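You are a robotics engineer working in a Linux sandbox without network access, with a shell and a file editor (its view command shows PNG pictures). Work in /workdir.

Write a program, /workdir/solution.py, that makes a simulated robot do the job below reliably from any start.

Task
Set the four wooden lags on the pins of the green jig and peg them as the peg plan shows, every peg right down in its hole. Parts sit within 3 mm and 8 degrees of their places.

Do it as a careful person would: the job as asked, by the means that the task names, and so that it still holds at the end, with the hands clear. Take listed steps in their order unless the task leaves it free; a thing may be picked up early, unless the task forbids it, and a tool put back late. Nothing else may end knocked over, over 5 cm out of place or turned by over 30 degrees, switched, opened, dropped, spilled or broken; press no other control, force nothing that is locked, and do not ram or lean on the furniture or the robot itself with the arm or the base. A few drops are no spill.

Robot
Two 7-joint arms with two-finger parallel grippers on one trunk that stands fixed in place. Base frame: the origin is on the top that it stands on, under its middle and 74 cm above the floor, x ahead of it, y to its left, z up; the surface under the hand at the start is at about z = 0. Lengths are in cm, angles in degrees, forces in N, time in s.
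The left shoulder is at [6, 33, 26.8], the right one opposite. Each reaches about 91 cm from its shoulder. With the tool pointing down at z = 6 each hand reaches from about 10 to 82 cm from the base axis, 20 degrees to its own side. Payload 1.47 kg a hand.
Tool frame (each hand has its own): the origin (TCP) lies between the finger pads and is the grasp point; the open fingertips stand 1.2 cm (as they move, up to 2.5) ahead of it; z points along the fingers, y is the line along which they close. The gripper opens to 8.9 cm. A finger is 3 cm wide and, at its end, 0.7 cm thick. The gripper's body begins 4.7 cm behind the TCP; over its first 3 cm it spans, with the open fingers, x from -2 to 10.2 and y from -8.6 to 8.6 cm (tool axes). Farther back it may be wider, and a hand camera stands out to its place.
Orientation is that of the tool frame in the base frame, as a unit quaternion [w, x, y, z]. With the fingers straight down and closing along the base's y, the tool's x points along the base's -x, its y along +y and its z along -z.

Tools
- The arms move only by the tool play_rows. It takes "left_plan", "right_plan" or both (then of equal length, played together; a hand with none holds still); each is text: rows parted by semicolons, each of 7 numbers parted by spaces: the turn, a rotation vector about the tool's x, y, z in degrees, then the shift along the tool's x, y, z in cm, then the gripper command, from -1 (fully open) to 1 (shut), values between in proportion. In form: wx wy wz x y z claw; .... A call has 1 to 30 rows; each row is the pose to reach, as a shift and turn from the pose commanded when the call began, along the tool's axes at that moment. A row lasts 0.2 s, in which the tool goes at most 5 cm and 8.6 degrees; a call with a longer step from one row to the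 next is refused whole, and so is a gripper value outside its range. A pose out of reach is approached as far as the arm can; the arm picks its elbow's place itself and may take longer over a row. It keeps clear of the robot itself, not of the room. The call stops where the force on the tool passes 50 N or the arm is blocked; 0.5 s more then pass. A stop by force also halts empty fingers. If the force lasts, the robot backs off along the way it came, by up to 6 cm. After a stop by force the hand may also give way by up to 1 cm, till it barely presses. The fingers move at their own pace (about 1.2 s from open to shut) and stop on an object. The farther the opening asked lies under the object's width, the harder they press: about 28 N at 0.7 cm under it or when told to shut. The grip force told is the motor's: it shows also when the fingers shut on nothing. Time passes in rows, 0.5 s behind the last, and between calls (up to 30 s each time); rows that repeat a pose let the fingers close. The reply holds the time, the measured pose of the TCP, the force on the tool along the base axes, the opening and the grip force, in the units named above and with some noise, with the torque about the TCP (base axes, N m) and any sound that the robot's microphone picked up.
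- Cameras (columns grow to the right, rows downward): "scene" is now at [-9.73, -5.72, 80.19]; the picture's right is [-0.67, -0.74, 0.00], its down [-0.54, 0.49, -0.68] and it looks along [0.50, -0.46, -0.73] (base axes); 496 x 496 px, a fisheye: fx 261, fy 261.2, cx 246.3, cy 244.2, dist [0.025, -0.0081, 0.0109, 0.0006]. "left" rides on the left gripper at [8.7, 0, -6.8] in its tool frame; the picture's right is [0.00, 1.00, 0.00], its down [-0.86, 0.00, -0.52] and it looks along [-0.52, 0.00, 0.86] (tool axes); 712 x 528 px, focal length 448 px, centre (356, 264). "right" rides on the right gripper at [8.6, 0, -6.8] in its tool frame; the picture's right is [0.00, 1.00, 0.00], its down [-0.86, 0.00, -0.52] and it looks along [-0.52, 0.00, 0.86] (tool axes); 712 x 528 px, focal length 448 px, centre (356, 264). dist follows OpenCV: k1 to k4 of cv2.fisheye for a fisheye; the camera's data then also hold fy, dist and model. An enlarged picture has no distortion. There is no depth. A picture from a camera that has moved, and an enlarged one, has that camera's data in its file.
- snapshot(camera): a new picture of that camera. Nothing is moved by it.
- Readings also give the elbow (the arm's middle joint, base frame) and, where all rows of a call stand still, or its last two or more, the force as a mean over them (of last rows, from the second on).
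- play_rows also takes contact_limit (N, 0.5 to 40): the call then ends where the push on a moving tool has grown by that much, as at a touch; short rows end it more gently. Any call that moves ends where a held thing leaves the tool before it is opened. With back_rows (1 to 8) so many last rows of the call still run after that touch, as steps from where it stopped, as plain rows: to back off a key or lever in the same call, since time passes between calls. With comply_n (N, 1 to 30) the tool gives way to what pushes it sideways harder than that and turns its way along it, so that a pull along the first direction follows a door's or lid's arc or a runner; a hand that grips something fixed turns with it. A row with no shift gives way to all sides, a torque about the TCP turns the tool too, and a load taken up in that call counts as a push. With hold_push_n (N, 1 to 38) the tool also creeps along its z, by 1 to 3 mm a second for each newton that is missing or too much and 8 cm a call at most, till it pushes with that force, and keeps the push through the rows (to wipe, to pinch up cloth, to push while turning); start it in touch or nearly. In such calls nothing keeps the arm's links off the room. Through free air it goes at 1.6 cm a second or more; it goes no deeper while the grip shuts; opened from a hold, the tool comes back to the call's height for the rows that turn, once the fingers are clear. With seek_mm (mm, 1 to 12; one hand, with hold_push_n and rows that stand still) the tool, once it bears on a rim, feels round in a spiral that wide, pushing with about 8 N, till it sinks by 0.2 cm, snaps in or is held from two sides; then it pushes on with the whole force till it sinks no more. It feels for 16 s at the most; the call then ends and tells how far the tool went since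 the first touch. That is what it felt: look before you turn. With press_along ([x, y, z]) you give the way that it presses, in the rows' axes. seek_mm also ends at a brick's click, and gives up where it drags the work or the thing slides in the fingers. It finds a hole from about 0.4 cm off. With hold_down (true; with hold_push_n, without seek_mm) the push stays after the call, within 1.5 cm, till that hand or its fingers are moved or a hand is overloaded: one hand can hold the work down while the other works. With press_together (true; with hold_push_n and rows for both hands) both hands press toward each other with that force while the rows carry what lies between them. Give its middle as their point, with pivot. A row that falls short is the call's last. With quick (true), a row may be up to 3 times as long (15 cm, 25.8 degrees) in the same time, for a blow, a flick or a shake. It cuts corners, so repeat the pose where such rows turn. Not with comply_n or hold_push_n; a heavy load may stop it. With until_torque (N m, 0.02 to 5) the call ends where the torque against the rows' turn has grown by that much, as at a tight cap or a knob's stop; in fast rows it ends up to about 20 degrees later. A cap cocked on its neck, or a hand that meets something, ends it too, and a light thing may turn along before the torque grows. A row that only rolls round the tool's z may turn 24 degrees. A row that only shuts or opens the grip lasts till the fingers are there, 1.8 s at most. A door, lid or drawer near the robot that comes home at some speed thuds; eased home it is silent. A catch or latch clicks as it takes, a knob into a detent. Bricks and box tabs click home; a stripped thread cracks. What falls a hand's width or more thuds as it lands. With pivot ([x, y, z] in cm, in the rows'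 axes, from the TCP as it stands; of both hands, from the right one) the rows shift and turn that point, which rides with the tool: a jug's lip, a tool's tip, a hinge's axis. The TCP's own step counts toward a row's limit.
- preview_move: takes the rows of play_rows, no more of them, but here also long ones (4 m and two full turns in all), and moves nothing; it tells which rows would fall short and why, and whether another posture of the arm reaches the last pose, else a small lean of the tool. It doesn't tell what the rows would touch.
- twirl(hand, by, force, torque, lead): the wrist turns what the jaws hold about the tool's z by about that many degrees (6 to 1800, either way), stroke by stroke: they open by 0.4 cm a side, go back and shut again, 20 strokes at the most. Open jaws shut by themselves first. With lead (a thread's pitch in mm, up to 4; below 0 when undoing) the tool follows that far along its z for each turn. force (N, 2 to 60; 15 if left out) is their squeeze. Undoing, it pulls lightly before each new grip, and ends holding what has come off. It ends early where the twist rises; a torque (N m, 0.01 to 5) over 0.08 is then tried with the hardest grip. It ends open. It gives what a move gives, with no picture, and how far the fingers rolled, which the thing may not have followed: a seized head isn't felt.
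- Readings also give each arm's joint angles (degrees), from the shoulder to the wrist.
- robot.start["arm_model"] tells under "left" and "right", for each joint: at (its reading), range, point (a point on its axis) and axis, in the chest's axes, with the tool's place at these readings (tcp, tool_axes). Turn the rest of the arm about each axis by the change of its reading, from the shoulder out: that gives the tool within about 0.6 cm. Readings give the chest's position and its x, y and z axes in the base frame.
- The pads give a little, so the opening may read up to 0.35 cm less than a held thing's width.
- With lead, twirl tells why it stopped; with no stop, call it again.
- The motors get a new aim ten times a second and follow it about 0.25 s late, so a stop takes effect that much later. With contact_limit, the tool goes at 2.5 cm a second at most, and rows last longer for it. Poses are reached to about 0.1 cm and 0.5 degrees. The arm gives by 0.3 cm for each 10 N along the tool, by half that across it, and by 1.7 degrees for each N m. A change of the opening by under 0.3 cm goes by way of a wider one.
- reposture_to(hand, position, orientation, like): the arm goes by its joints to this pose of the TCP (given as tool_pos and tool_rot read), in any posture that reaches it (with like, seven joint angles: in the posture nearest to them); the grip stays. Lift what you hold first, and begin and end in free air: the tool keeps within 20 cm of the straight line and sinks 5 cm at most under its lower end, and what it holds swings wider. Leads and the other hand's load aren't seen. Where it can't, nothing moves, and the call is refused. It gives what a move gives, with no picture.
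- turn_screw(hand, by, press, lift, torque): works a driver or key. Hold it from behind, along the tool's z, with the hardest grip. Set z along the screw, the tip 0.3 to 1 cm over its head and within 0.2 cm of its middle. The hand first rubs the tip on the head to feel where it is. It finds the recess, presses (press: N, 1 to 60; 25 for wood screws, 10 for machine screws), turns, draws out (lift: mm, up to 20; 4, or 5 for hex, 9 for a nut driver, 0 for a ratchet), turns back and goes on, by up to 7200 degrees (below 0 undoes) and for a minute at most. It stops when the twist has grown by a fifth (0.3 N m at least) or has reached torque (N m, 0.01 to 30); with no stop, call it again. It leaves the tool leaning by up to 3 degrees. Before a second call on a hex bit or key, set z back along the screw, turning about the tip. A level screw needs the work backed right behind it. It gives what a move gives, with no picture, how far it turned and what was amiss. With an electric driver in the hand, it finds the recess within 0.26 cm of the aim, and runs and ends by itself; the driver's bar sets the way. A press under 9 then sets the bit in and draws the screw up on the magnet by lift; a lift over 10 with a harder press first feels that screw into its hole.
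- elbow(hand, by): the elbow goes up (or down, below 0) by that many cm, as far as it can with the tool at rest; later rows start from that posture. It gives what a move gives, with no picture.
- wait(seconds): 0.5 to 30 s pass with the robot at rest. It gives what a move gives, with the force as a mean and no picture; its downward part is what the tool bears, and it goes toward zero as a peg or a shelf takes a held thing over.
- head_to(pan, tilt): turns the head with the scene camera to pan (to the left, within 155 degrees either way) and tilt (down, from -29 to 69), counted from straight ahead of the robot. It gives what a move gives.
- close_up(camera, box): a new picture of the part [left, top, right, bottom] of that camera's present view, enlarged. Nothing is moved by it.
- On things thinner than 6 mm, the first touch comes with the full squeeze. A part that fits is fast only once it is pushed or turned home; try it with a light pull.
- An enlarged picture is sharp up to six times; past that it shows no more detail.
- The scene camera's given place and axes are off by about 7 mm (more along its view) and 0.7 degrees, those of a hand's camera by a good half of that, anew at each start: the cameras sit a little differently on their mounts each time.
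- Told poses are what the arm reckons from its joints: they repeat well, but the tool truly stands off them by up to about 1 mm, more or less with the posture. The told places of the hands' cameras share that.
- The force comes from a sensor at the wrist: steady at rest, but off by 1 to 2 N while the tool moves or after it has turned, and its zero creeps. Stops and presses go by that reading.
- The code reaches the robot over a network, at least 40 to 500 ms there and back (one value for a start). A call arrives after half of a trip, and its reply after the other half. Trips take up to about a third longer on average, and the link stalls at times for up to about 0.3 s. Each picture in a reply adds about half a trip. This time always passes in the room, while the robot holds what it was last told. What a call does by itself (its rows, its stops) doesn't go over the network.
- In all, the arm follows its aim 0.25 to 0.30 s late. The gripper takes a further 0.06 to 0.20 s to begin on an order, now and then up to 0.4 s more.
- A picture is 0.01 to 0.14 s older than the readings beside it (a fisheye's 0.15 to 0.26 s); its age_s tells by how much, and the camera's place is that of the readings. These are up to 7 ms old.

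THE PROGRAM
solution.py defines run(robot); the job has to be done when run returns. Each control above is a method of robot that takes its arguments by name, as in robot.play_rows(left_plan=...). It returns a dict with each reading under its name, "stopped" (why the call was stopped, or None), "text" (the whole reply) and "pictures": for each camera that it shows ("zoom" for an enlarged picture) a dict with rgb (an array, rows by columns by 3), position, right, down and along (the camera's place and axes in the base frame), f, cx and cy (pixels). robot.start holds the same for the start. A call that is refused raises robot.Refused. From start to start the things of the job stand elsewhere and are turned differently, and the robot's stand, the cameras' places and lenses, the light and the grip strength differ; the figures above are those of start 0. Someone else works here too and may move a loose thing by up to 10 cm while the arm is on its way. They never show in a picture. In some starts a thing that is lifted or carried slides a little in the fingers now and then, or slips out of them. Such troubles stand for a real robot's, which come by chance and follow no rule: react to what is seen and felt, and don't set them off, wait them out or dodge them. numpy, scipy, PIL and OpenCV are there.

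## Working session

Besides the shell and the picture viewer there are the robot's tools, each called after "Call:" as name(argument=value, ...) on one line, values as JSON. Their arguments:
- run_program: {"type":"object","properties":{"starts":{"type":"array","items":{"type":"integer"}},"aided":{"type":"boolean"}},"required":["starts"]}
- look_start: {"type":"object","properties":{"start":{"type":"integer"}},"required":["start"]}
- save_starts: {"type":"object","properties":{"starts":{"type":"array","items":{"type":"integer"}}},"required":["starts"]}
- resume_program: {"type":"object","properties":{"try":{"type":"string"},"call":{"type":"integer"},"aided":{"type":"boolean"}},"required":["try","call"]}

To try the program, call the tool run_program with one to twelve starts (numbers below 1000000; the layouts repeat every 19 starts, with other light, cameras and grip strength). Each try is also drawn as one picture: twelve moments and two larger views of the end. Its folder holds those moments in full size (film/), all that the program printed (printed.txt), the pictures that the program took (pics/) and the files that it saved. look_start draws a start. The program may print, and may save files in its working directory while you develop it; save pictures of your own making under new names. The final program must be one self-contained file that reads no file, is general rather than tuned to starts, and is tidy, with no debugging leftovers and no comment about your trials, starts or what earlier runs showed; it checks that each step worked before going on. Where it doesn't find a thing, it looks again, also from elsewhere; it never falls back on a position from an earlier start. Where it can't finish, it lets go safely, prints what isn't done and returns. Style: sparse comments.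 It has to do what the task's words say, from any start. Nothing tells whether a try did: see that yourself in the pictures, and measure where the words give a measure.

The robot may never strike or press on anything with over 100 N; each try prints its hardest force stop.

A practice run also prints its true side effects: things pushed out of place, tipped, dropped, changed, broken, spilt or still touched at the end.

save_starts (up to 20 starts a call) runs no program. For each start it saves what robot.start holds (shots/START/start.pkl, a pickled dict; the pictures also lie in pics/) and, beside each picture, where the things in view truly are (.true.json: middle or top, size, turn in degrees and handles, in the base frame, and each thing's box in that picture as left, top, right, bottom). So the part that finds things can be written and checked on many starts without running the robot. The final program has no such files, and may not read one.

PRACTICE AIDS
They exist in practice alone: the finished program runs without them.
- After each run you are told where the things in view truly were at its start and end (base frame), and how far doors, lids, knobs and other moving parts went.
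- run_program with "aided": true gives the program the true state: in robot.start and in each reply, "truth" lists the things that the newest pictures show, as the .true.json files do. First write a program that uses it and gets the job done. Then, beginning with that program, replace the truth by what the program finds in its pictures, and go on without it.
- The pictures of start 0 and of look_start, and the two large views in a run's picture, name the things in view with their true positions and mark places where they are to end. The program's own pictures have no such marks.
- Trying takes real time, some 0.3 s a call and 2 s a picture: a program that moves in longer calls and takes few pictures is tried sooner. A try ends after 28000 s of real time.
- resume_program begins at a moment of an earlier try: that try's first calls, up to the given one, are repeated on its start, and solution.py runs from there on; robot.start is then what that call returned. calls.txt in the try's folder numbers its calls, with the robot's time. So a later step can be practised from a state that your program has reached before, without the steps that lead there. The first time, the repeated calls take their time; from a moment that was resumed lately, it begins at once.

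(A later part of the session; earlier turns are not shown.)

```bash
cd /workdir; cat dev/src/a_geo.py dev/src/b_arm.py dev/src/c_eye.py
```

```text
"""Set the four lags on the jig's pins and peg them as the plan shows.

Lengths are in cm and angles in degrees; a pose is a 4 x 4 matrix. The frame of a lag or a peg lies
in the middle of its top face, z up and, for a lag, x along it. The jig's frame lies on the bench
under its middle, x from the front row to the back, y toward its yellow stripe.
"""
import contextlib
import copy
import functools
import itertools
from collections import namedtuple
from dataclasses import dataclass

import cv2
import numpy as np
from numpy.linalg import inv, norm
from scipy import ndimage
from scipy.optimize import least_squares
from scipy.sparse.csgraph import dijkstra
from scipy.spatial import cKDTree
from scipy.spatial.transform import Rotation

LAG_HALF, LAG_HEIGHT = (10.6, 1.3), 1.4
HOLES = np.array([-9.4, -6.9, -4.6, -2.3, 0, 2.3, 4.6, 6.9, 9.4])
HOLE_RADIUS = 0.405
JIG_HALF, PLATE_TOP, PIN_TOP, SEAT_TOP = (9.9, 12.42), 1.13, 3.37, 3.0
ROWS, GAPS, PINS = np.array([-6.3, -2.1, 2.1, 6.3]), np.array([-4.2, 0, 4.2]), HOLES[[0, -1]]
RAIL_HALF, RAIL_TOP = (8.13, 0.745), 1.6
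STRIPE_AT, STRIPE_HALF = 11.71, (7.82, 0.51)
RACK_HALF, RACK_TOP = (10.0, 6.0), 1.8
PEG_RADIUS, HEAD, SHANK = 0.65, 2.0, 1.3
BENCH_EDGE, CARD_TOP = -3.0, 26.5
PANEL_HALF, PLAN_ROWS, PLAN_COLUMNS = (11.78, 16.05), np.linspace(-6.67, 8.8, 4), np.linspace(8.83, -9.67, 7)

FULL_OPENING = 8.88
TRAVEL_FLOOR = 5.6
BODY_MARGIN = 2.0
UP = np.array([0.0, 0.0, 1.0])


class Setback(Exception):
    """A step did not work; the job goes on after a fresh look."""


class NoWay(Setback):
    """The arm cannot get to a place."""


# Geometry

def turn(axis, angle):
    """Rotation matrices about a coordinate axis."""
    c, s = np.cos(np.radians(angle)), np.sin(np.radians(angle))
    i, j = (axis + 1) % 3, (axis + 2) % 3
    R = np.zeros(np.shape(angle) + (3, 3))
    R[..., axis, axis], R[..., i, i], R[..., j, j], R[..., j, i], R[..., i, j] = 1, c, c, s, -s
    return R


def pose(at=(0, 0, 0), axes=np.eye(3)):
    T = np.eye(4)
    T[:3, :3], T[:3, 3] = axes, at
    return T


def level(x=0, y=0, z=0, yaw=0):
    return pose((x, y, z), turn(2, yaw))


def twist(v):
    return pose(v[:3], Rotation.from_rotvec(v[3:6], degrees=True).as_matrix())


def untwist(T):
    return np.r_[T[:3, 3], Rotation.from_matrix(T[:3, :3]).as_rotvec(degrees=True)]


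def place(T, points):
    return np.asarray(points, float) @ T[:3, :3].T + T[:3, 3]


def yaw_of(T):
    return np.degrees(np.arctan2(T[1, 0], T[0, 0]))


def tilt_of(T):
    return np.degrees(np.arccos(np.clip(T[2, 2], -1, 1)))


def levelled(T, z):
    return level(T[0, 3], T[1, 3], z, yaw_of(T))


def raised(T, height):
    return pose(UP * height) @ T


def shifted(T, shifts):
    frames = np.tile(T, (len(shifts), 1, 1))
    frames[:, :3, 3] += shifts
    return frames


def backed(tools, height):
    """Tool poses drawn upward along the faces of their fingers."""
    way = UP - tools[..., 2:3, 1] * tools[..., :3, 1]
    tools = tools.copy()
    tools[..., :3, 3] += height * way / np.maximum(way[..., 2:], 0.4)
    return tools


def rolled(T, angle):
    return T @ pose(axes=turn(0, angle))


def distance(a, b):
    return norm(a[:2, 3] - b[:2, 3])


def wrap(angle):
    return (angle + 180) % 360 - 180


def unit(v):
    return v / (norm(v, axis=-1, keepdims=True) + 1e-9)


def direction(bearing, slant):
    return (turn(2, bearing) @ turn(1, slant))[:, 2]


def circle(count):
    return turn(2, (np.arange(count) + 0.5) * 360 / count)[:, :, 0]


def grid(xs, ys, zs):
    return np.array(list(itertools.product(xs, ys, zs)), float)


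def squares(reach, step):
    ticks = np.arange(-reach, reach + step / 2, step)
    return grid(ticks, ticks, [0])


def outside(side, over):
    return np.where((side > 0) & (over > 0), np.hypot(side, over), np.maximum(side, over))


class Block(namedtuple('Block', 'frame half radius depth')):
    """A box with rounded corners that reaches down from its frame."""

    def beside(self, points):
        d = abs((points[..., :3] - self.frame[:3, 3]) @ self.frame[:3, :2]) - self.half
        return outside(d[..., 0], d[..., 1]) - self.radius

    def gap(self, points):
        height = (points[..., :3] - self.frame[:3, 3]) @ self.frame[:3, 2]
        return outside(self.beside(points), np.maximum(height, -height - self.depth))


def stump(frame, half, radius, top):
    return Block(levelled(frame, top), half, radius, top + 50)


class Wedge(namedtuple('Wedge', 'block face')):
    """What lies of a block behind a sloping face."""

    def gap(self, points):
        return np.maximum(self.block.gap(points), place(inv(self.face), points[..., :3])[..., 2])


class Footprints(namedtuple('Footprints', 'tree top')):
    """Things of unknown shape, given by points of the bench that they cover."""

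    def gap(self, points):
        return outside(self.tree.query(points[..., :2], distance_upper_bound=6)[0] - 0.4, points[..., 2] - self.top)


def ball_gap(a, b):
    """Least gap between two sets of balls, given as rows of x, y, z and radius."""
    a, b = a[..., :, None, :], b[..., None, :, :]
    return (norm(a[..., :3] - b[..., :3], axis=-1) - a[..., 3] - b[..., 3]).min((-1, -2))


def block_gap(balls, blocks):
    gaps = [(block.gap(balls) - balls[..., 3]).min(-1) for block in blocks]
    return np.min(gaps + [np.full(balls.shape[:-2], 99.0)], axis=0)


def carry(frames, balls):
    """Balls moved by one pose or by a stack of poses."""
    balls = np.asarray(balls, float)
    centres = balls[:, :3] @ np.swapaxes(frames[..., :3, :3], -1, -2) + frames[..., None, :3, 3]
    return np.concatenate([centres, np.broadcast_to(balls[:, 3:], centres.shape[:-1] + (1,))], -1)


def balls_at(points, radius=0.0):
    return np.c_[points, np.full(len(points), radius)]


def lowest(balls):
    return (balls[..., 2] - balls[..., 3]).min(-1)


# The robot

LINK_BALLS = [
    [(0, 0, -8, 4.6), (0, -1, -3, 4.8), (0, -1.5, 0, 4.9), (0, 2, 0, 4.9)],
    [(0, 6, 0, 5.0), (0, 7, 5, 5.0), (0, 7, 10, 4.8), (0, 4, 13, 4.8), (0, 0, 13, 4.6), (0, 0, 18, 4.5)],
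    [(0, 0, -6.3, 4.5), (2.5, 1, -2.8, 4.6), (5.25, 2, 0, 4.6), (5.25, -3, 0, 4.6)],
    [(0, -7.5, 0, 4.6), (-4, -7.5, 3.5, 4.2), (-7.75, -6.5, 7.5, 4.4), (-7.75, -1, 10, 4.6), (-7.75, 0, 14, 4.3)],
    [(0, 0, -16, 4.3), (0, -1.5, -11.5, 4.3), (0, -4.5, -6, 3.8), (0, -4.5, 0, 4.0)],
    [(0, 0.5, 0, 4.0), (-4, 0, 0, 4.0), (-7.6, 0, -1, 4.4), (-7.6, 0, 3, 4.2), (-7.6, 0, 7, 4.2)]]
POLE_BALLS = np.vstack([[(0, 0, 2, 4.6), (3, 0, 10, 3.4), (-2, 0, 10, 3.4), (-14, 0, 78, 9)],
                        np.linspace((-1, 0, 12, 2.2), (-16, 0, 75, 2.2), 16)])


def finger_points(opening, side):
    """Points on the edges of one finger, in the tool frame."""
    pad = side * opening / 2
    faces = [pad, pad + side * 0.8]
    return np.vstack([grid(np.linspace(-1.25, 1.25, 6), faces, [2.5]),
                      grid([-1.5, 1.5], faces, [2.25, 1.6, 1, 0.3, -1.6]),
                      grid([-1.5, 0, 1.5], [pad + side * 1.6], [0.3]),
                      grid([-1.5, 1.5], [pad + side * 2.3], [-1.8])])


def finger_retreat(opening):
    """How far the fingertips draw back as the gripper opens."""
    return 1.3 * (opening / FULL_OPENING) ** 2.6


@functools.lru_cache
def hand_balls(opening):
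    knuckle = 5.0 + 0.39 * opening
    edges = [finger_points(opening, 1), finger_points(opening, -1),
             grid([-0.8, 0.8], [-knuckle, knuckle], [-4, -6]), grid([-2, 2], [-5.2, -2, 2, 5.2], [-4.7]),
             grid([-5.6], [-1.7, 0, 1.7], [-7.5, -10, -12.3]), grid([-2.5, 2.5], [-5.3, 5.3], [-9, -13])]
    return np.vstack([balls_at(np.vstack(edges)), [(8.5, 0, -6.8, 2.0), (6, 0, -9.5, 1.2), (0, 0, -12.5, 4.0)]])


class Chain:
    """Kinematics of one arm."""
    AXES = (2, 1, 2, 1, 2, 1, 2)

    def __init__(self, start, hand):
        model = start['arm_model'][hand]
        self.signs = np.where(np.array(self.AXES) == 2, np.sign(model['axis'][0][2]), 1.0)
        self.limits = np.array(model['range'])
        points = np.array(model['point'] + [model['tcp']]) + start['chest position']
        R, self.steps = np.eye(3), [points[0]]
        for k, axis in enumerate(self.AXES):
            R = R @ turn(axis, self.signs[k] * model['at'][k])
            self.steps.append(R.T @ (points[k + 1] - points[k]))
        self.tool = pose(self.steps[7], Rotation.from_matrix(R.T @ np.array(model['tool_axes']).T).as_matrix())
        self.shoulder = points[0]

    def frames(self, joints):
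        """The poses of the seven links and of the tool."""
        angles = np.asarray(joints) * self.signs
        T, frames = np.eye(4), []
        for k, axis in enumerate(self.AXES):
            step = np.broadcast_to(pose(self.steps[k]), angles.shape[:-1] + (4, 4)).copy()
            step[..., :3, :3] = turn(axis, angles[..., k])
            T = T @ step
            frames.append(T)
        return frames + [T @ self.tool]

    def postures(self, T):
        """Elbow-up postures that reach a tool pose, one for each angle of the last joint."""
        q7 = np.arange(-172, 172.1, 2.0)
        upper, fore = self.steps[2] + self.steps[3], self.steps[4]
        flange = T @ inv(self.tool)
        R6 = flange[:3, :3] @ turn(2, -q7)
        wrist = flange[:3, 3] - R6 @ self.steps[6] - self.shoulder
        w6 = np.einsum('nji,nj->ni', R6, wrist)
        found = []
        with np.errstate(invalid='ignore'):
            bend = np.arccos(((wrist ** 2).sum(1) - upper @ upper - fore @ fore) / (2 * norm(upper) * norm(fore)))
            q4 = np.degrees(bend + np.arctan2(upper[0], upper[2]) - np.arctan2(fore[0], fore[2]))
            w4 = turn(1, -q4) @ upper + fore
            spread = np.arccos(w4[:, 2] / np.hypot(w6[:, 0], w6[:, 2]))
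            for side in (1, -1):
                q6 = wrap(np.degrees(side * spread - np.arctan2(w6[:, 0], w6[:, 2])))
                w5 = np.einsum('nij,nj->ni', turn(1, q6), w6)
                q5 = wrap(np.degrees(np.arctan2(w4[:, 1], w4[:, 0]) - np.arctan2(w5[:, 1], w5[:, 0])))
                R3 = R6 @ turn(1, -q6) @ turn(2, -q5) @ turn(1, -q4)
                q1, q2, q3 = np.degrees([np.arctan2(R3[:, 1, 2], R3[:, 0, 2]), np.arccos(R3[:, 2, 2]),
                                         np.arctan2(R3[:, 2, 1], -R3[:, 2, 0])])
                found += [np.c_[q1, q2, q3, q4, q5, q6, q7], np.c_[wrap(q1 + 180), -q2, wrap(q3 + 180), q4, q5, q6, q7]]
        q = np.vstack(found) * self.signs
        return q[self.allows(q)]

    def allows(self, q):
        inside = ((q > self.limits[:, 0] + 2.5) & (q < self.limits[:, 1] - 2.5)).all(1)
        return inside & (abs(q[:, 2]) < 95) & (abs(q[:, 4]) < 110) & (q[:, 5] > 12) & (q[:, 5] < 128)


class Arm:
    """The right arm: where it is free to go, and its moves."""

    def __init__(self, robot):
        self.robot, self.reading = robot, robot.start
        self.chain, self.left = Chain(robot.start, 'right'), Chain(robot.start, 'left')
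        self.column = stump(pose(self.chain.shoulder), (0, 0), 4.9, 22)
        self.stands = [self.column, stump(self.column.frame, (0, 0), 6.4, 7.3),
                       stump(pose(self.left.shoulder), (0, 0), 6.4, 22), stump(level(-16), (10, 22), 0, 22)]
        self.fixed_balls = POLE_BALLS
        self.tall_things = []
        self.floor, self.far_edge = 27.0, 52.0
        self.load, self.refused = np.zeros((0, 4)), np.zeros((0, 7))
        self.aim, self.claw = self.measured(), -1.0
        self.random = np.random.default_rng(0)

    @property
    def joints(self):
        return np.array(self.reading['right_joint angles'])

    @property
    def opening(self):
        return self.reading['right_opening']

    def measured(self, hand='right'):
        axes = Rotation.from_quat(np.roll(self.reading[hand + '_tool_rot'], -1)).as_matrix()
        return pose(self.reading[hand + '_tool_pos'], axes)

    def clearance(self, joints, opening, load=(), travelling=False):
        """Room to spare, for each posture, toward the robot itself and toward tall things."""
        frames = self.chain.frames(joints)
        links = [carry(frame, balls) for frame, balls in zip(frames, LINK_BALLS)]
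        hand = carry(frames[-1], hand_balls(opening))
        inner, limbs = np.concatenate(links[:2], 1), np.concatenate(links[1:], 1)
        outer = np.concatenate([links[4][:, 2:], links[5], hand], 1)
        whole = np.concatenate([limbs, hand], 1)
        bulk = whole if travelling else np.concatenate([limbs, hand[:, hand_balls(opening)[:, 2] < 0]], 1)
        gaps = [block_gap(outer, self.stands) - BODY_MARGIN, ball_gap(outer, inner) - BODY_MARGIN,
                ball_gap(whole, self.near_balls(whole)) - BODY_MARGIN, block_gap(bulk, self.tall_things) - 1,
                lowest(limbs) - 8, self.far_edge - (whole[..., 0] + whole[..., 3]).max(1),
                abs(joints[:, None] - self.refused).max(2).min(1, initial=99) / 4 - 2]
        if travelling:
            gaps.append(lowest(hand) - self.floor)
        if len(load):
            held = carry(frames[-1], load)
            gaps += [block_gap(held, [self.column] + self.tall_things) - 1, lowest(held) - self.floor,
                     ball_gap(held, self.fixed_balls) - 1, ball_gap(held, inner) - 1]
        return np.min(gaps, axis=0)

    def near_balls(self, balls):
        low, high = balls[..., :3].min((0, 1)), balls[..., :3].max((0, 1))
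        centres = self.fixed_balls[:, :3]
        away = norm(centres - np.clip(centres, low, high), axis=1) - self.fixed_balls[:, 3]
        return self.fixed_balls[away <= max(9, away.min())]

    def best_posture(self, T, opening, like=None):
        """The cost and the joint angles of the easiest clear posture for a pose, or infinity and None."""
        q = self.chain.postures(T)
        cost = (abs(q[:, 2]) / 60 + np.maximum(q[:, 3] - 168, 0) ** 2 / 30 + np.maximum(abs(q[:, 6]) - 160, 0) / 12
                + np.maximum(abs(q[:, 1]) - 55, 0) / 20 + np.maximum(30 - q[:, 5], 0) / 15)
        if like is not None:
            cost = cost + abs(q - like).max(1, initial=0) / 15
        order = np.argsort(cost)
        for batch in (order[:3], order[3::2]):
            if len(batch):
                room = self.clearance(q[batch], opening)
                total = np.where(room > 0, cost[batch] + 2 * np.maximum(1.2 - room, 0), np.inf)
                if np.isfinite(total.min()):
                    return total.min(), q[batch][total.argmin()]
        return np.inf, None

    def route(self, goal):
        """Postures that lead to the goal by clear, straight joint moves; none if no way is found."""
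        ends = np.array([self.joints, goal])
        slack = np.minimum(self.clearance(ends, self.opening, self.load, True) - 0.1, 0)

        def clear(q):
            nearness = np.clip(1.3 - abs(q[:, None] - ends).max(2) / 20, 0, 1)
            return self.clearance(q, self.opening, self.load, True) >= (slack * nearness).min(1)

        def passable(a, b):
            line = np.linspace(a, b, int(abs(a - b).max() / 2.5) + 3)
            return clear(line[1::5]).all() and clear(line).all()

        if passable(*ends):
            return [goal]
        nodes = list(ends)
        for q, (out, rise) in itertools.product(ends, [(0, 3), (3, 1), (3, 6), (0, 12), (6, 14)]):
            T = self.chain.frames(q)[-1]
            outward = unit((T[:3, 3] - self.chain.shoulder) * [1, 1, 0])
            _, freer = self.best_posture(pose(out * outward + rise * UP) @ T, self.opening, q)
            nodes += [] if freer is None else [freer]
        pairs = np.array(nodes)[self.random.integers(len(nodes), size=(2, 300))]
        share = np.clip(self.random.random((300, 1)) + self.random.normal(0, 0.2, (300, 7)), 0, 1)
        extra = pairs[0] + share * (pairs[1] - pairs[0]) + self.random.normal(0, 8, (300, 7))
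        extra = extra[self.chain.allows(extra)]
        nodes = np.vstack([nodes, extra[clear(extra)][:50]])
        steps = nodes[:, None] - nodes
        costs = abs(steps).max(2) + 0.4 * norm(steps, axis=2) + 35
        checked = set()
        for _ in range(600):
            length, before = dijkstra(costs, indices=0, return_predecessors=True)
            if np.isinf(length[1]):
                break
            path = [1]
            while path[0]:
                path.insert(0, before[path[0]])
            for a, b in zip(path, path[1:]):
                if (a, b) not in checked and not passable(nodes[a], nodes[b]):
                    costs[a, b] = costs[b, a] = np.inf
                    break
                checked.add((a, b))
            else:
                return list(nodes[path[1:]])
        return []

    def travel(self, goal):
        """Follows a route; a hop that is refused is halved, and the end of a short one is shunned from then on."""
        hops = self.route(goal) or self.route(goal)
        if not hops:
            raise NoWay('found no clear way')
        while hops:
            T = self.chain.frames(hops[0])[-1]
            quaternion = np.roll(Rotation.from_matrix(T[:3, :3]).as_quat(), 1)
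            try:
                self.reading = self.robot.reposture_to(hand='right', position=T[:3, 3].tolist(),
                                                       orientation=quaternion.tolist(), like=hops[0].tolist())
            except self.robot.Refused:
                if abs(hops[0] - self.joints).max() < 30:
                    self.refused = np.vstack([self.refused, hops[0]])
                    raise NoWay('the way was refused') from None
                hops.insert(0, (hops[0] + self.joints) / 2)
            else:
                hops.pop(0)
                self.arrive(T)

    def arrive(self, T, may_stop=False):
        """Notes the pose now commanded and checks that the move and the load came through."""
        off = untwist(inv(T) @ self.measured())
        error = max(norm(off[:3]), norm(off[3:]) / 4)
        self.aim = self.measured() if error > 0.2 else T
        if len(self.load) and self.opening < 0.4:
            self.load = self.load[:0]
            raise Setback('the part slipped out of the fingers')
        if (error > 1.2 or self.reading['stopped']) and not may_stop:
            raise Setback(f"a move fell short ({self.reading['stopped'] or 'out of reach'})")

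    @staticmethod
    def rows(start, poses, claw, step=3.0, rest=0):
        lines, last = [], np.zeros(6)
        for T in poses:
            v = untwist(inv(start) @ T)
            count = int(max(norm(v[:3] - last[:3]) / step, norm(v[3:] - last[3:]) / 6)) + 1
            lines += list(np.linspace(last, v, count + 1)[1:])
            last = v
        return ';'.join(' '.join(f'{x:.3f}' for x in (*v[3:], *v[:3], claw)) for v in lines + [last] * rest)

    def glide(self, *poses, step=2.0):
        self.reading = self.robot.play_rows(right_plan=self.rows(self.aim, poses, self.claw, step))
        self.arrive(poses[-1])

    def feel(self, T, force):
        """Goes straight toward a pose till something pushes back; returns how much of the way is left."""
        way = T[:3, 3] - self.aim[:3, 3]
        plan = self.rows(self.aim, [T], self.claw, max(0.25, norm(way) / 12))
        self.reading = self.robot.play_rows(right_plan=plan, contact_limit=force)
        left = (T[:3, 3] - self.measured()[:3, 3]) @ unit(way)
        self.arrive(pose(-left * unit(way)) @ T if self.reading['stopped'] else T, may_stop=True)
        return left

    def feel_round(self, force, width):
        """Bears down on a rim and feels round in a spiral till the held part sinks."""
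        self.reading = self.robot.play_rows(right_plan=self.rows(self.aim, [self.aim], self.claw), hold_push_n=force,
                                            seek_mm=10 * width, press_along=(-self.aim[2, :3]).tolist())
        self.arrive(self.measured(), may_stop=True)

    def set_opening(self, width):
        claw = float(np.clip(1 - 2 * width / FULL_OPENING, -1, 1))
        if claw != self.claw:
            self.claw, self.reading = claw, self.robot.play_rows(right_plan=self.rows(self.aim, [self.aim], claw))

    def release(self, width):
        self.load = self.load[:0]
        self.set_opening(width)

    def over(self, T, opening, load=()):
        """The pose above T from which the hand can travel."""
        low = lowest(carry(T, np.vstack([hand_balls(opening), *load])))
        return backed(T, max(self.floor + 0.5 - low, 0))

    def rise(self):
        top = self.over(self.aim, self.opening, self.load)
        if top[2, 3] - self.aim[2, 3] > 0.3:
            self.glide(top, step=1.2)

    def park_left(self):
        """Takes the left hand up and over to its own side."""
        start = self.measured('left')
        side = pose(self.left.shoulder + [27, 0, 25], start[:3, :3])
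        way = [pose(UP * max(38 - start[2, 3], 1)) @ start, side]
        self.reading = self.robot.play_rows(left_plan=self.rows(start, way, -1, 4.5))
        frames = self.left.frames(self.reading['left_joint angles'])
        links = [carry(frame, balls) for frame, balls in zip(frames, LINK_BALLS)]
        self.fixed_balls = np.vstack([POLE_BALLS, *links, carry(frames[-1], [(0, 0, -7, 10.5)])])


# The hand camera

class Picture:
    """One picture of the hand camera, with the part that the fingers hide marked off."""

    def __init__(self, eye, shot, reading):
        self.eye, self.rgb, opening = eye, np.asarray(shot['rgb'], np.float32), reading['right_opening']
        self.tool = pose(reading['right_tool_pos'], (camera_pose(shot) @ inv(eye.mount))[:3, :3])
        self.focal, self.centre = shot['f'], np.array([shot['cx'], shot['cy']]) - 0.5
        self.free = np.zeros(self.rgb.shape[:2], np.uint8)
        self.free[4:-4, 4:-4] = 1
        for side in (1, -1):
            finger = finger_points(opening, side) - UP * finger_retreat(opening)
            corners = self.pixels(place(self.tool, finger))
            self.hide(np.vstack([corners, corners + [side * 12, -8], corners + [side * 150, 300]]))

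    def hide(self, corners):
        cv2.fillConvexPoly(self.free, cv2.convexHull(corners.round().astype(np.int32)), 0)

    def without(self, things):
        """A copy in which convex things, each given by its corners, are marked off too."""
        other = copy.copy(self)
        other.free = self.free.copy()
        for corners in things:
            other.hide(np.vstack([self.pixels(corners) + 2 * way[:2] for way in circle(4)]))
        return other

    @property
    def frame(self):
        return self.tool @ self.eye.mount @ self.eye.correction

    def pixels(self, points, frame=None):
        local = place(inv(self.frame if frame is None else frame), points)
        return self.centre + self.focal * local[..., :2] / np.maximum(local[..., 2:], 0.5)

    def on_level(self, pixels, z):
        flat = (np.asarray(pixels, float) - self.centre) / self.focal
        rays = np.concatenate([flat, np.ones_like(flat[..., :1])], -1) @ self.frame[:3, :3].T
        return self.frame[:3, 3] + rays * (z - self.frame[2, 3]) / np.minimum(rays[..., 2:], -0.05)

    def scale(self, frame):
        return self.focal / norm(frame[:3, 3] - self.frame[:3, 3])

    def scale_at(self, z):
        return self.scale(pose(self.on_level(self.centre, z)))

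    def sees(self, points):
        return sample(self.free, self.pixels(points)) > 0


def camera_pose(shot):
    axes = np.array([shot['right'], shot['down'], shot['along']]).T
    return pose(shot['position'], Rotation.from_matrix(axes).as_matrix())


def sample(image, pixels):
    count = pixels.size // 2
    spots = np.resize(np.r_[pixels.ravel(), 0, 0].astype(np.float32), (count // 512 + 1, 512, 2))
    values = cv2.remap(image, spots, None, cv2.INTER_LINEAR, borderMode=cv2.BORDER_REPLICATE)
    return values.reshape(-1, *image.shape[2:])[:count].reshape(pixels.shape[:-1] + image.shape[2:])


class Eye:
    """The right hand's camera: its place on the hand, and where to hold it."""

    def __init__(self, robot, arm):
        self.robot, self.arm = robot, arm
        self.mount = inv(arm.measured()) @ camera_pose(robot.start['pictures']['right'])
        self.correction = np.eye(4)

    def snap(self):
        return Picture(self, self.robot.snapshot(camera='right')['pictures']['right'], self.arm.reading)

    def viewpoint(self, target, away, heading):
        """The tool pose from which the camera looks back at a point, the picture's top toward the heading."""
        slant = Rotation.from_rotvec(unit(np.cross(UP, away)) * np.arccos(unit(away)[2])).as_matrix()
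        return pose(target + away, slant @ turn(2, heading - 90) @ turn(0, 180)) @ inv(self.mount)

    def look(self, target, distance, bearing=0, slant=0, headings=range(0, 360, 20), blocks=()):
        """Takes a picture of a point, from as near the given direction as the arm and a free sight allow."""
        arm, wanted = self.arm, direction(bearing, slant)
        ways = np.array([wanted] + [direction(b, s) for b in range(0, 360, 30) for s in (12, 24, 36)])
        sights = target + ways[:, None] * np.geomspace(1, distance, 12)[:, None]
        room = np.min([block.gap(sights) for block in [*blocks, *arm.stands, *arm.tall_things]], axis=(0, 2))
        costs = 9 * norm(ways - wanted, axis=1) + 8 * np.clip(0.6 - room, 0, 1.5)
        options = [(np.inf, None)]
        for k in np.argsort(costs):
            for heading in headings if costs[k] + 1.5 < options[0][0] else ():
                cost, q = arm.best_posture(self.viewpoint(target, distance * ways[k], heading), FULL_OPENING)
                if q is not None and arm.clearance(q[None], FULL_OPENING, travelling=True)[0] > 0:
                    options.append((costs[k] + cost + abs(q - arm.joints).max() / 90, q))
            options.sort(key=lambda option: option[0])
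        for _, q in options[:-1][:3]:
            try:
                arm.travel(q)
            except NoWay:
                continue
            arm.set_opening(FULL_OPENING)
            return self.snap()
        return None

    def views(self, *stops, **options):
        """Pictures from those of the stops that are in reach, each taken only when it is wanted."""
        return filter(None, (self.look(*stop, **options) for stop in stops))
```

```bash
cd /workdir; cat dev/src/d_fit.py dev/src/e_parts.py; 
```

```text
# Fitting models to pictures. A model is a list of convex shapes, each with a mix of red, green and
# blue that is stronger inside it than around it; some show only from the side that they face.

Shape = namedtuple('Shape', 'corners colour count facing', defaults=[None])
Fit = namedtuple('Fit', 'frame share')
SLID, MOVED, FLAT, RAISED = (0, 1), (0, 1, 2), (0, 1, 5), (0, 1, 2, 5)
TIPPED, PITCHED, FREE = (0, 1, 2, 3, 4), (0, 1, 2, 4, 5), (0, 1, 2, 3, 4, 5)


def slab(half, heights, x=0.0, y=0.0):
    return grid([x - half[0], x + half[0]], [y - half[1], y + half[1]], heights)


def disc(radius, z, x=0.0, y=0.0):
    return circle(32) * radius + [x, y, z]


def outline(picture, model, frame):
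    """Points on a model's outlines, the way inward from each in the picture, and their colours."""
    points, inward, colours = [], [], []
    camera = unit(place(inv(frame), picture.frame[:3, 3]))
    for corners, colour, count, facing in model:
        if facing is not None and camera @ facing < 0.3:
            continue
        pixels = picture.pixels(place(frame, corners))
        ring = cv2.convexHull(pixels.astype(np.float32), returnPoints=False).ravel()
        ring = np.r_[ring, ring[0]]
        steps = np.diff(pixels[ring], axis=0)
        gone = np.r_[0, np.cumsum(norm(steps, axis=1) + 1e-6)]
        spots = np.interp((np.arange(count) + 0.5) / count * gone[-1], gone, np.arange(len(ring)))
        k = spots.astype(int)
        points.append(corners[ring[k]] + (spots - k)[:, None] * np.diff(corners[ring], axis=0)[k])
        inward.append(unit(steps[k]) @ [[0, 1], [-1, 0]])
        colours += [colour] * count
    return np.vstack(points), np.vstack(inward), np.array(colours, np.float32)


def likeness(picture, model, frames, width=2.0):
    """For each of several nearby poses, how well the picture's edges agree with the model (at most 1)."""
    frames = np.asarray(frames)
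    points, inward, colours = outline(picture, model, frames[len(frames) // 2])
    pixels = picture.pixels(carry(frames, balls_at(points))[..., :3])
    inside, outside = sample(picture.rgb, pixels + width * inward), sample(picture.rgb, pixels - width * inward)
    contrast = ((inside - outside) * colours).sum(-1) / ((inside + outside).mean(-1) + 20)
    seen = sample(picture.free, pixels) > 0
    return (np.tanh(8 * contrast) * seen).sum(1) / np.maximum(seen.sum(1), 0.25 * len(points))


def likeliest(pictures, model, frames, step):
    """The best of poses that lie about a step apart."""
    scores = np.mean([likeness(p, model, frames, max(1.5, 0.8 * step * p.scale(frames[0]))) for p in pictures], axis=0)
    return Fit(frames[scores.argmax()], scores.max())


def best_shift(pictures, model, frame, reach, step):
    return likeliest(pictures, model, shifted(frame, squares(reach, step)), step)


def best_of(fits):
    return max(fits, key=lambda candidate: candidate.share, default=Fit(None, 0))


def edges(picture, model, frame, reach):
    """The visible outline points, the steepest edge near each, the way across it and whether it is distinct."""
    traced = outline(picture, model, frame)
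    points, inward, colours = (part[picture.sees(place(frame, traced[0]))] for part in traced)
    pixels = picture.pixels(place(frame, points))
    span = int(2 * max(reach * picture.scale(frame), 2)) + 4
    offsets = np.arange(-span, span + 1) / 2
    profile = sample(picture.rgb, pixels[:, None] + offsets[:, None] * inward[:, None])
    slope = ndimage.gaussian_filter1d((profile * colours[:, None]).sum(-1), 1.6, order=1, axis=1, mode='nearest')
    peak = slope[:, 4:-4].argmax(1) + 4
    low, top, high = (slope[np.arange(len(peak)), peak + k] for k in (-1, 0, 1))
    offset = offsets[peak] + np.clip((high - low) / np.maximum(2 * top - low - high, 1e-6), -1, 1) / 4
    return points, pixels + offset[:, None] * inward, inward, (top > 0.9) & (top >= np.maximum(low, high))


def misfit(pictures, found, frame, nudge=np.eye(4)):
    """Distances in pixels between the edges found and the model's."""
    return np.concatenate([((picture.pixels(place(frame, points), picture.frame @ nudge) - pixels) * inward).sum(1)[ok]
                           for picture, (points, pixels, inward, ok) in zip(pictures, found)])


def solve(errors, count):
    rough = least_squares(errors, np.zeros(count), loss='soft_l1', max_nfev=15).x
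    return least_squares(errors, rough, loss='cauchy', f_scale=0.7, max_nfev=15).x


def fit(pictures, model, frame, free=FLAT, reach=0.3):
    """Refines a pose along its free axes; the share is that of the visible outline which lies on an edge."""
    axes = np.eye(6)[list(free)]
    stiffness = axes @ [0.5, 0.5, 0.5, 0.03, 0.03, 0.03]
    for window in (reach, reach / 2, min(reach / 2, 0.08)):
        found = [edges(picture, model, frame, window) for picture in pictures]
        step = solve(lambda v: np.r_[misfit(pictures, found, frame @ twist(v @ axes)), v * stiffness], len(axes))
        frame = frame @ twist(step @ axes)
    visible = max(sum(len(points) for points, *_ in found), 0.2 * sum(shape.count for shape in model))
    tolerance = max(1.3, 0.07 * pictures[0].scale(frame))
    return Fit(frame, (abs(misfit(pictures, found, frame)) < tolerance).sum() / visible)

# The things of the job: how they look, and how the parts are held

LIGHT, DARK, COOL, GREY, DIM = (1, 0, 0), (-1, 0, 0), (-1, 0, 1.15), (1, -1.7, 0.7), (0, -1, 0)
JIG_RIM = ([Shape(slab(STRIPE_HALF, [PLATE_TOP], y=STRIPE_AT), LIGHT, 80),
            Shape(slab(JIG_HALF, [0.05, PLATE_TOP - 0.05]), COOL, 120)]
           + [Shape(disc(0.36, z, x, y), LIGHT, 14) for x, y, z in slab((9.07, 11.57), [1.3])])
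JIG = (JIG_RIM + [Shape(slab(RAIL_HALF, [PLATE_TOP, RAIL_TOP], y=y), GREY, 40) for y in PINS]
       + [Shape(disc(0.283, z, x, y), LIGHT, 12) for x, y, z in grid(ROWS, PINS, [PIN_TOP])])
LAG_HOLES = [Shape(disc(HOLE_RADIUS, 0, x), DARK, 16) for x in HOLES]
LAG_FACE = [Shape(slab(LAG_HALF, [0]), LIGHT, 100)] + LAG_HOLES
TO_EDGE = pose((0, LAG_HALF[1], -LAG_HEIGHT / 2), turn(0, -90))
LAG_EDGE = ([Shape(slab((LAG_HALF[0], LAG_HEIGHT / 2), [0]), LIGHT, 100)]
            + [Shape(place(inv(TO_EDGE), hole.corners) * [1, -side, 1], DARK, 12, (0, side, 0))
               for hole in LAG_HOLES for side in (1, -1)])
RACK = [Shape(slab(RACK_HALF, [0, RACK_TOP]), COOL, 100)]
RACK_HOLES = grid(np.linspace(-8, 8, 5), [-4, 0, 4], [RACK_TOP])
PEG_HEAD = [Shape(np.vstack([disc(0.53, 0), disc(PEG_RADIUS, -0.35), disc(PEG_RADIUS, -HEAD)]), DIM, 40)]
WHOLE_PEG = PEG_HEAD + [Shape(np.vstack([disc(0.38, -HEAD), disc(0.38, -3), disc(0.27, -HEAD - SHANK)]), DIM, 20)]
PLAN = ([Shape(slab(PANEL_HALF, [0]), DARK, 120), Shape(slab((10, 0.47), [0], 1, 15.2), LIGHT, 30)]
        + [Shape(slab((1.93, 14.5), [0], x, -0.45), LIGHT, 50) for x in PLAN_ROWS])

Grip = namedtuple('Grip', 'cost hold width opening release short', defaults=[0])
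Kind = namedtuple('Kind', 'name half radius depth model balls turns rests grips')
ENDS = [level(), level(yaw=180)]
LYING = pose(PEG_RADIUS * UP, turn(1, 90))
IN_RACK = 'in the rack'


@dataclass(eq=False)
class Part:
    """A lag or a peg where it is, or where it might go. Its place is a row, a hole, IN_RACK or None."""
    kind: Kind
    frame: np.ndarray
    place: object = None
    cost: float = 0.0

    @property
    def is_lag(self):
        return self.kind.name == 'lag'

    @property
    def block(self):
        return Block(self.frame, self.kind.half, self.kind.radius, self.kind.depth)

    @property
    def middle(self):
        return place(self.frame, -self.kind.depth / 2 * UP)

    @property
    def top(self):
        return carry(self.frame, self.kind.balls)[:, 2:].sum(1).max()


def pinch(x, z, lean):
    """A tool pose in a part's frame, given by the place of the fingers' lower corner."""
    axes = turn(0, 180) @ turn(1, lean)
    return pose([x, 0, z] - axes @ [-1.5, 0, 2.5], axes)


def skim(hold):
    """A hold on a peg that lies with its x down, sunk till the fingertips just clear the ground."""
    return level(PEG_RADIUS - 0.12 - place(hold, finger_points(0, 1))[:, 0].max()) @ hold


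def lag_kind(width, depth, model, rolls):
    half = LAG_HALF[0], width / 2
    balls = balls_at(grid(np.linspace(-half[0], half[0], 15), [-half[1], half[1]], [0, -depth]))
    rests = [raised(rest, -lowest(carry(rest, balls))) for rest in (rolled(level(), roll) for roll in rolls)]
    grips = [Grip(0.7 * abs(x) + abs(lean - 25) / 20 + 3 * (1.3 - play), pinch(x - 0.4, -1.2, lean),
                  width, width + play, width + 0.7)
             for x in (0, -2, 2, -3.5, 3.5, -4.5, -5.5, 5.5, -6.5, -7.5, 7.5, -9)
             for lean in (25, 35, 42, 12, 0, 50) for play in (1.3, 0.6)]
    return Kind('lag', half, 0, depth, model, balls, ENDS, rests, sorted(grips, key=lambda grip: grip.cost))


def peg_kind(name):
    """A peg is held upright, by the head's very end to be stood up, or anyhow to be laid elsewhere."""
    across = 2 * PEG_RADIUS, 2.5, 1.75
    grips = [Grip(cost, pinch(-0.5, z, lean), *across) for cost, z, lean in
             ((0, -1.7, 35), (1, -1.7, 42), (2, -1.7, 22), (3, -1.8, 50), (4, -1.2, 35), (5, -1.2, 15))]
    grips += [Grip(6, skim(pinch(0, -2.55, lean)), *across, short=0.6) for lean in (52, 45, 60)]
    lengthwise = pose(-(HEAD + SHANK) / 2 * UP, turn(1, -90) @ turn(2, -90))
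    for flip in ENDS:
        grips += [Grip(9 + abs(lean - 90) / 30, skim(pinch(0, z, lean) @ flip), *across)
                  for z, lean in ((-2.5, 90), (-3, 68), (-1.9, 112), (-3, 45), (-2.05, 135))]
        grips += [Grip(11 + lean / 30, skim(lengthwise @ end @ pinch(x, 0, lean) @ flip), HEAD + SHANK, 4.3, 3.9)
                  for x, lean in ((-1.5, 0), (-0.55, 0), (-0.4, 20), (-0.3, 35), (0, 45)) for end in ENDS]
    balls = np.array([(0, 0, -0.65, 0.65), (0, 0, -1.5, 0.65), (0, 0, -2.4, 0.38), (0, 0, -2.95, 0.35)])
    return Kind(name, (0, 0), PEG_RADIUS, HEAD + SHANK, PEG_HEAD, balls, [level(yaw=yaw) for yaw in range(0, 360, 10)],
                [LYING, level(z=HEAD + SHANK)], sorted(grips, key=lambda grip: grip.cost))


LAG = lag_kind(2 * LAG_HALF[1], LAG_HEIGHT, LAG_FACE, [0])
LAG_ON_EDGE = lag_kind(LAG_HEIGHT, 2 * LAG_HALF[1], LAG_EDGE, [42])
BLACK_PEG, RED_PEG = peg_kind('black peg'), peg_kind('red peg')
```

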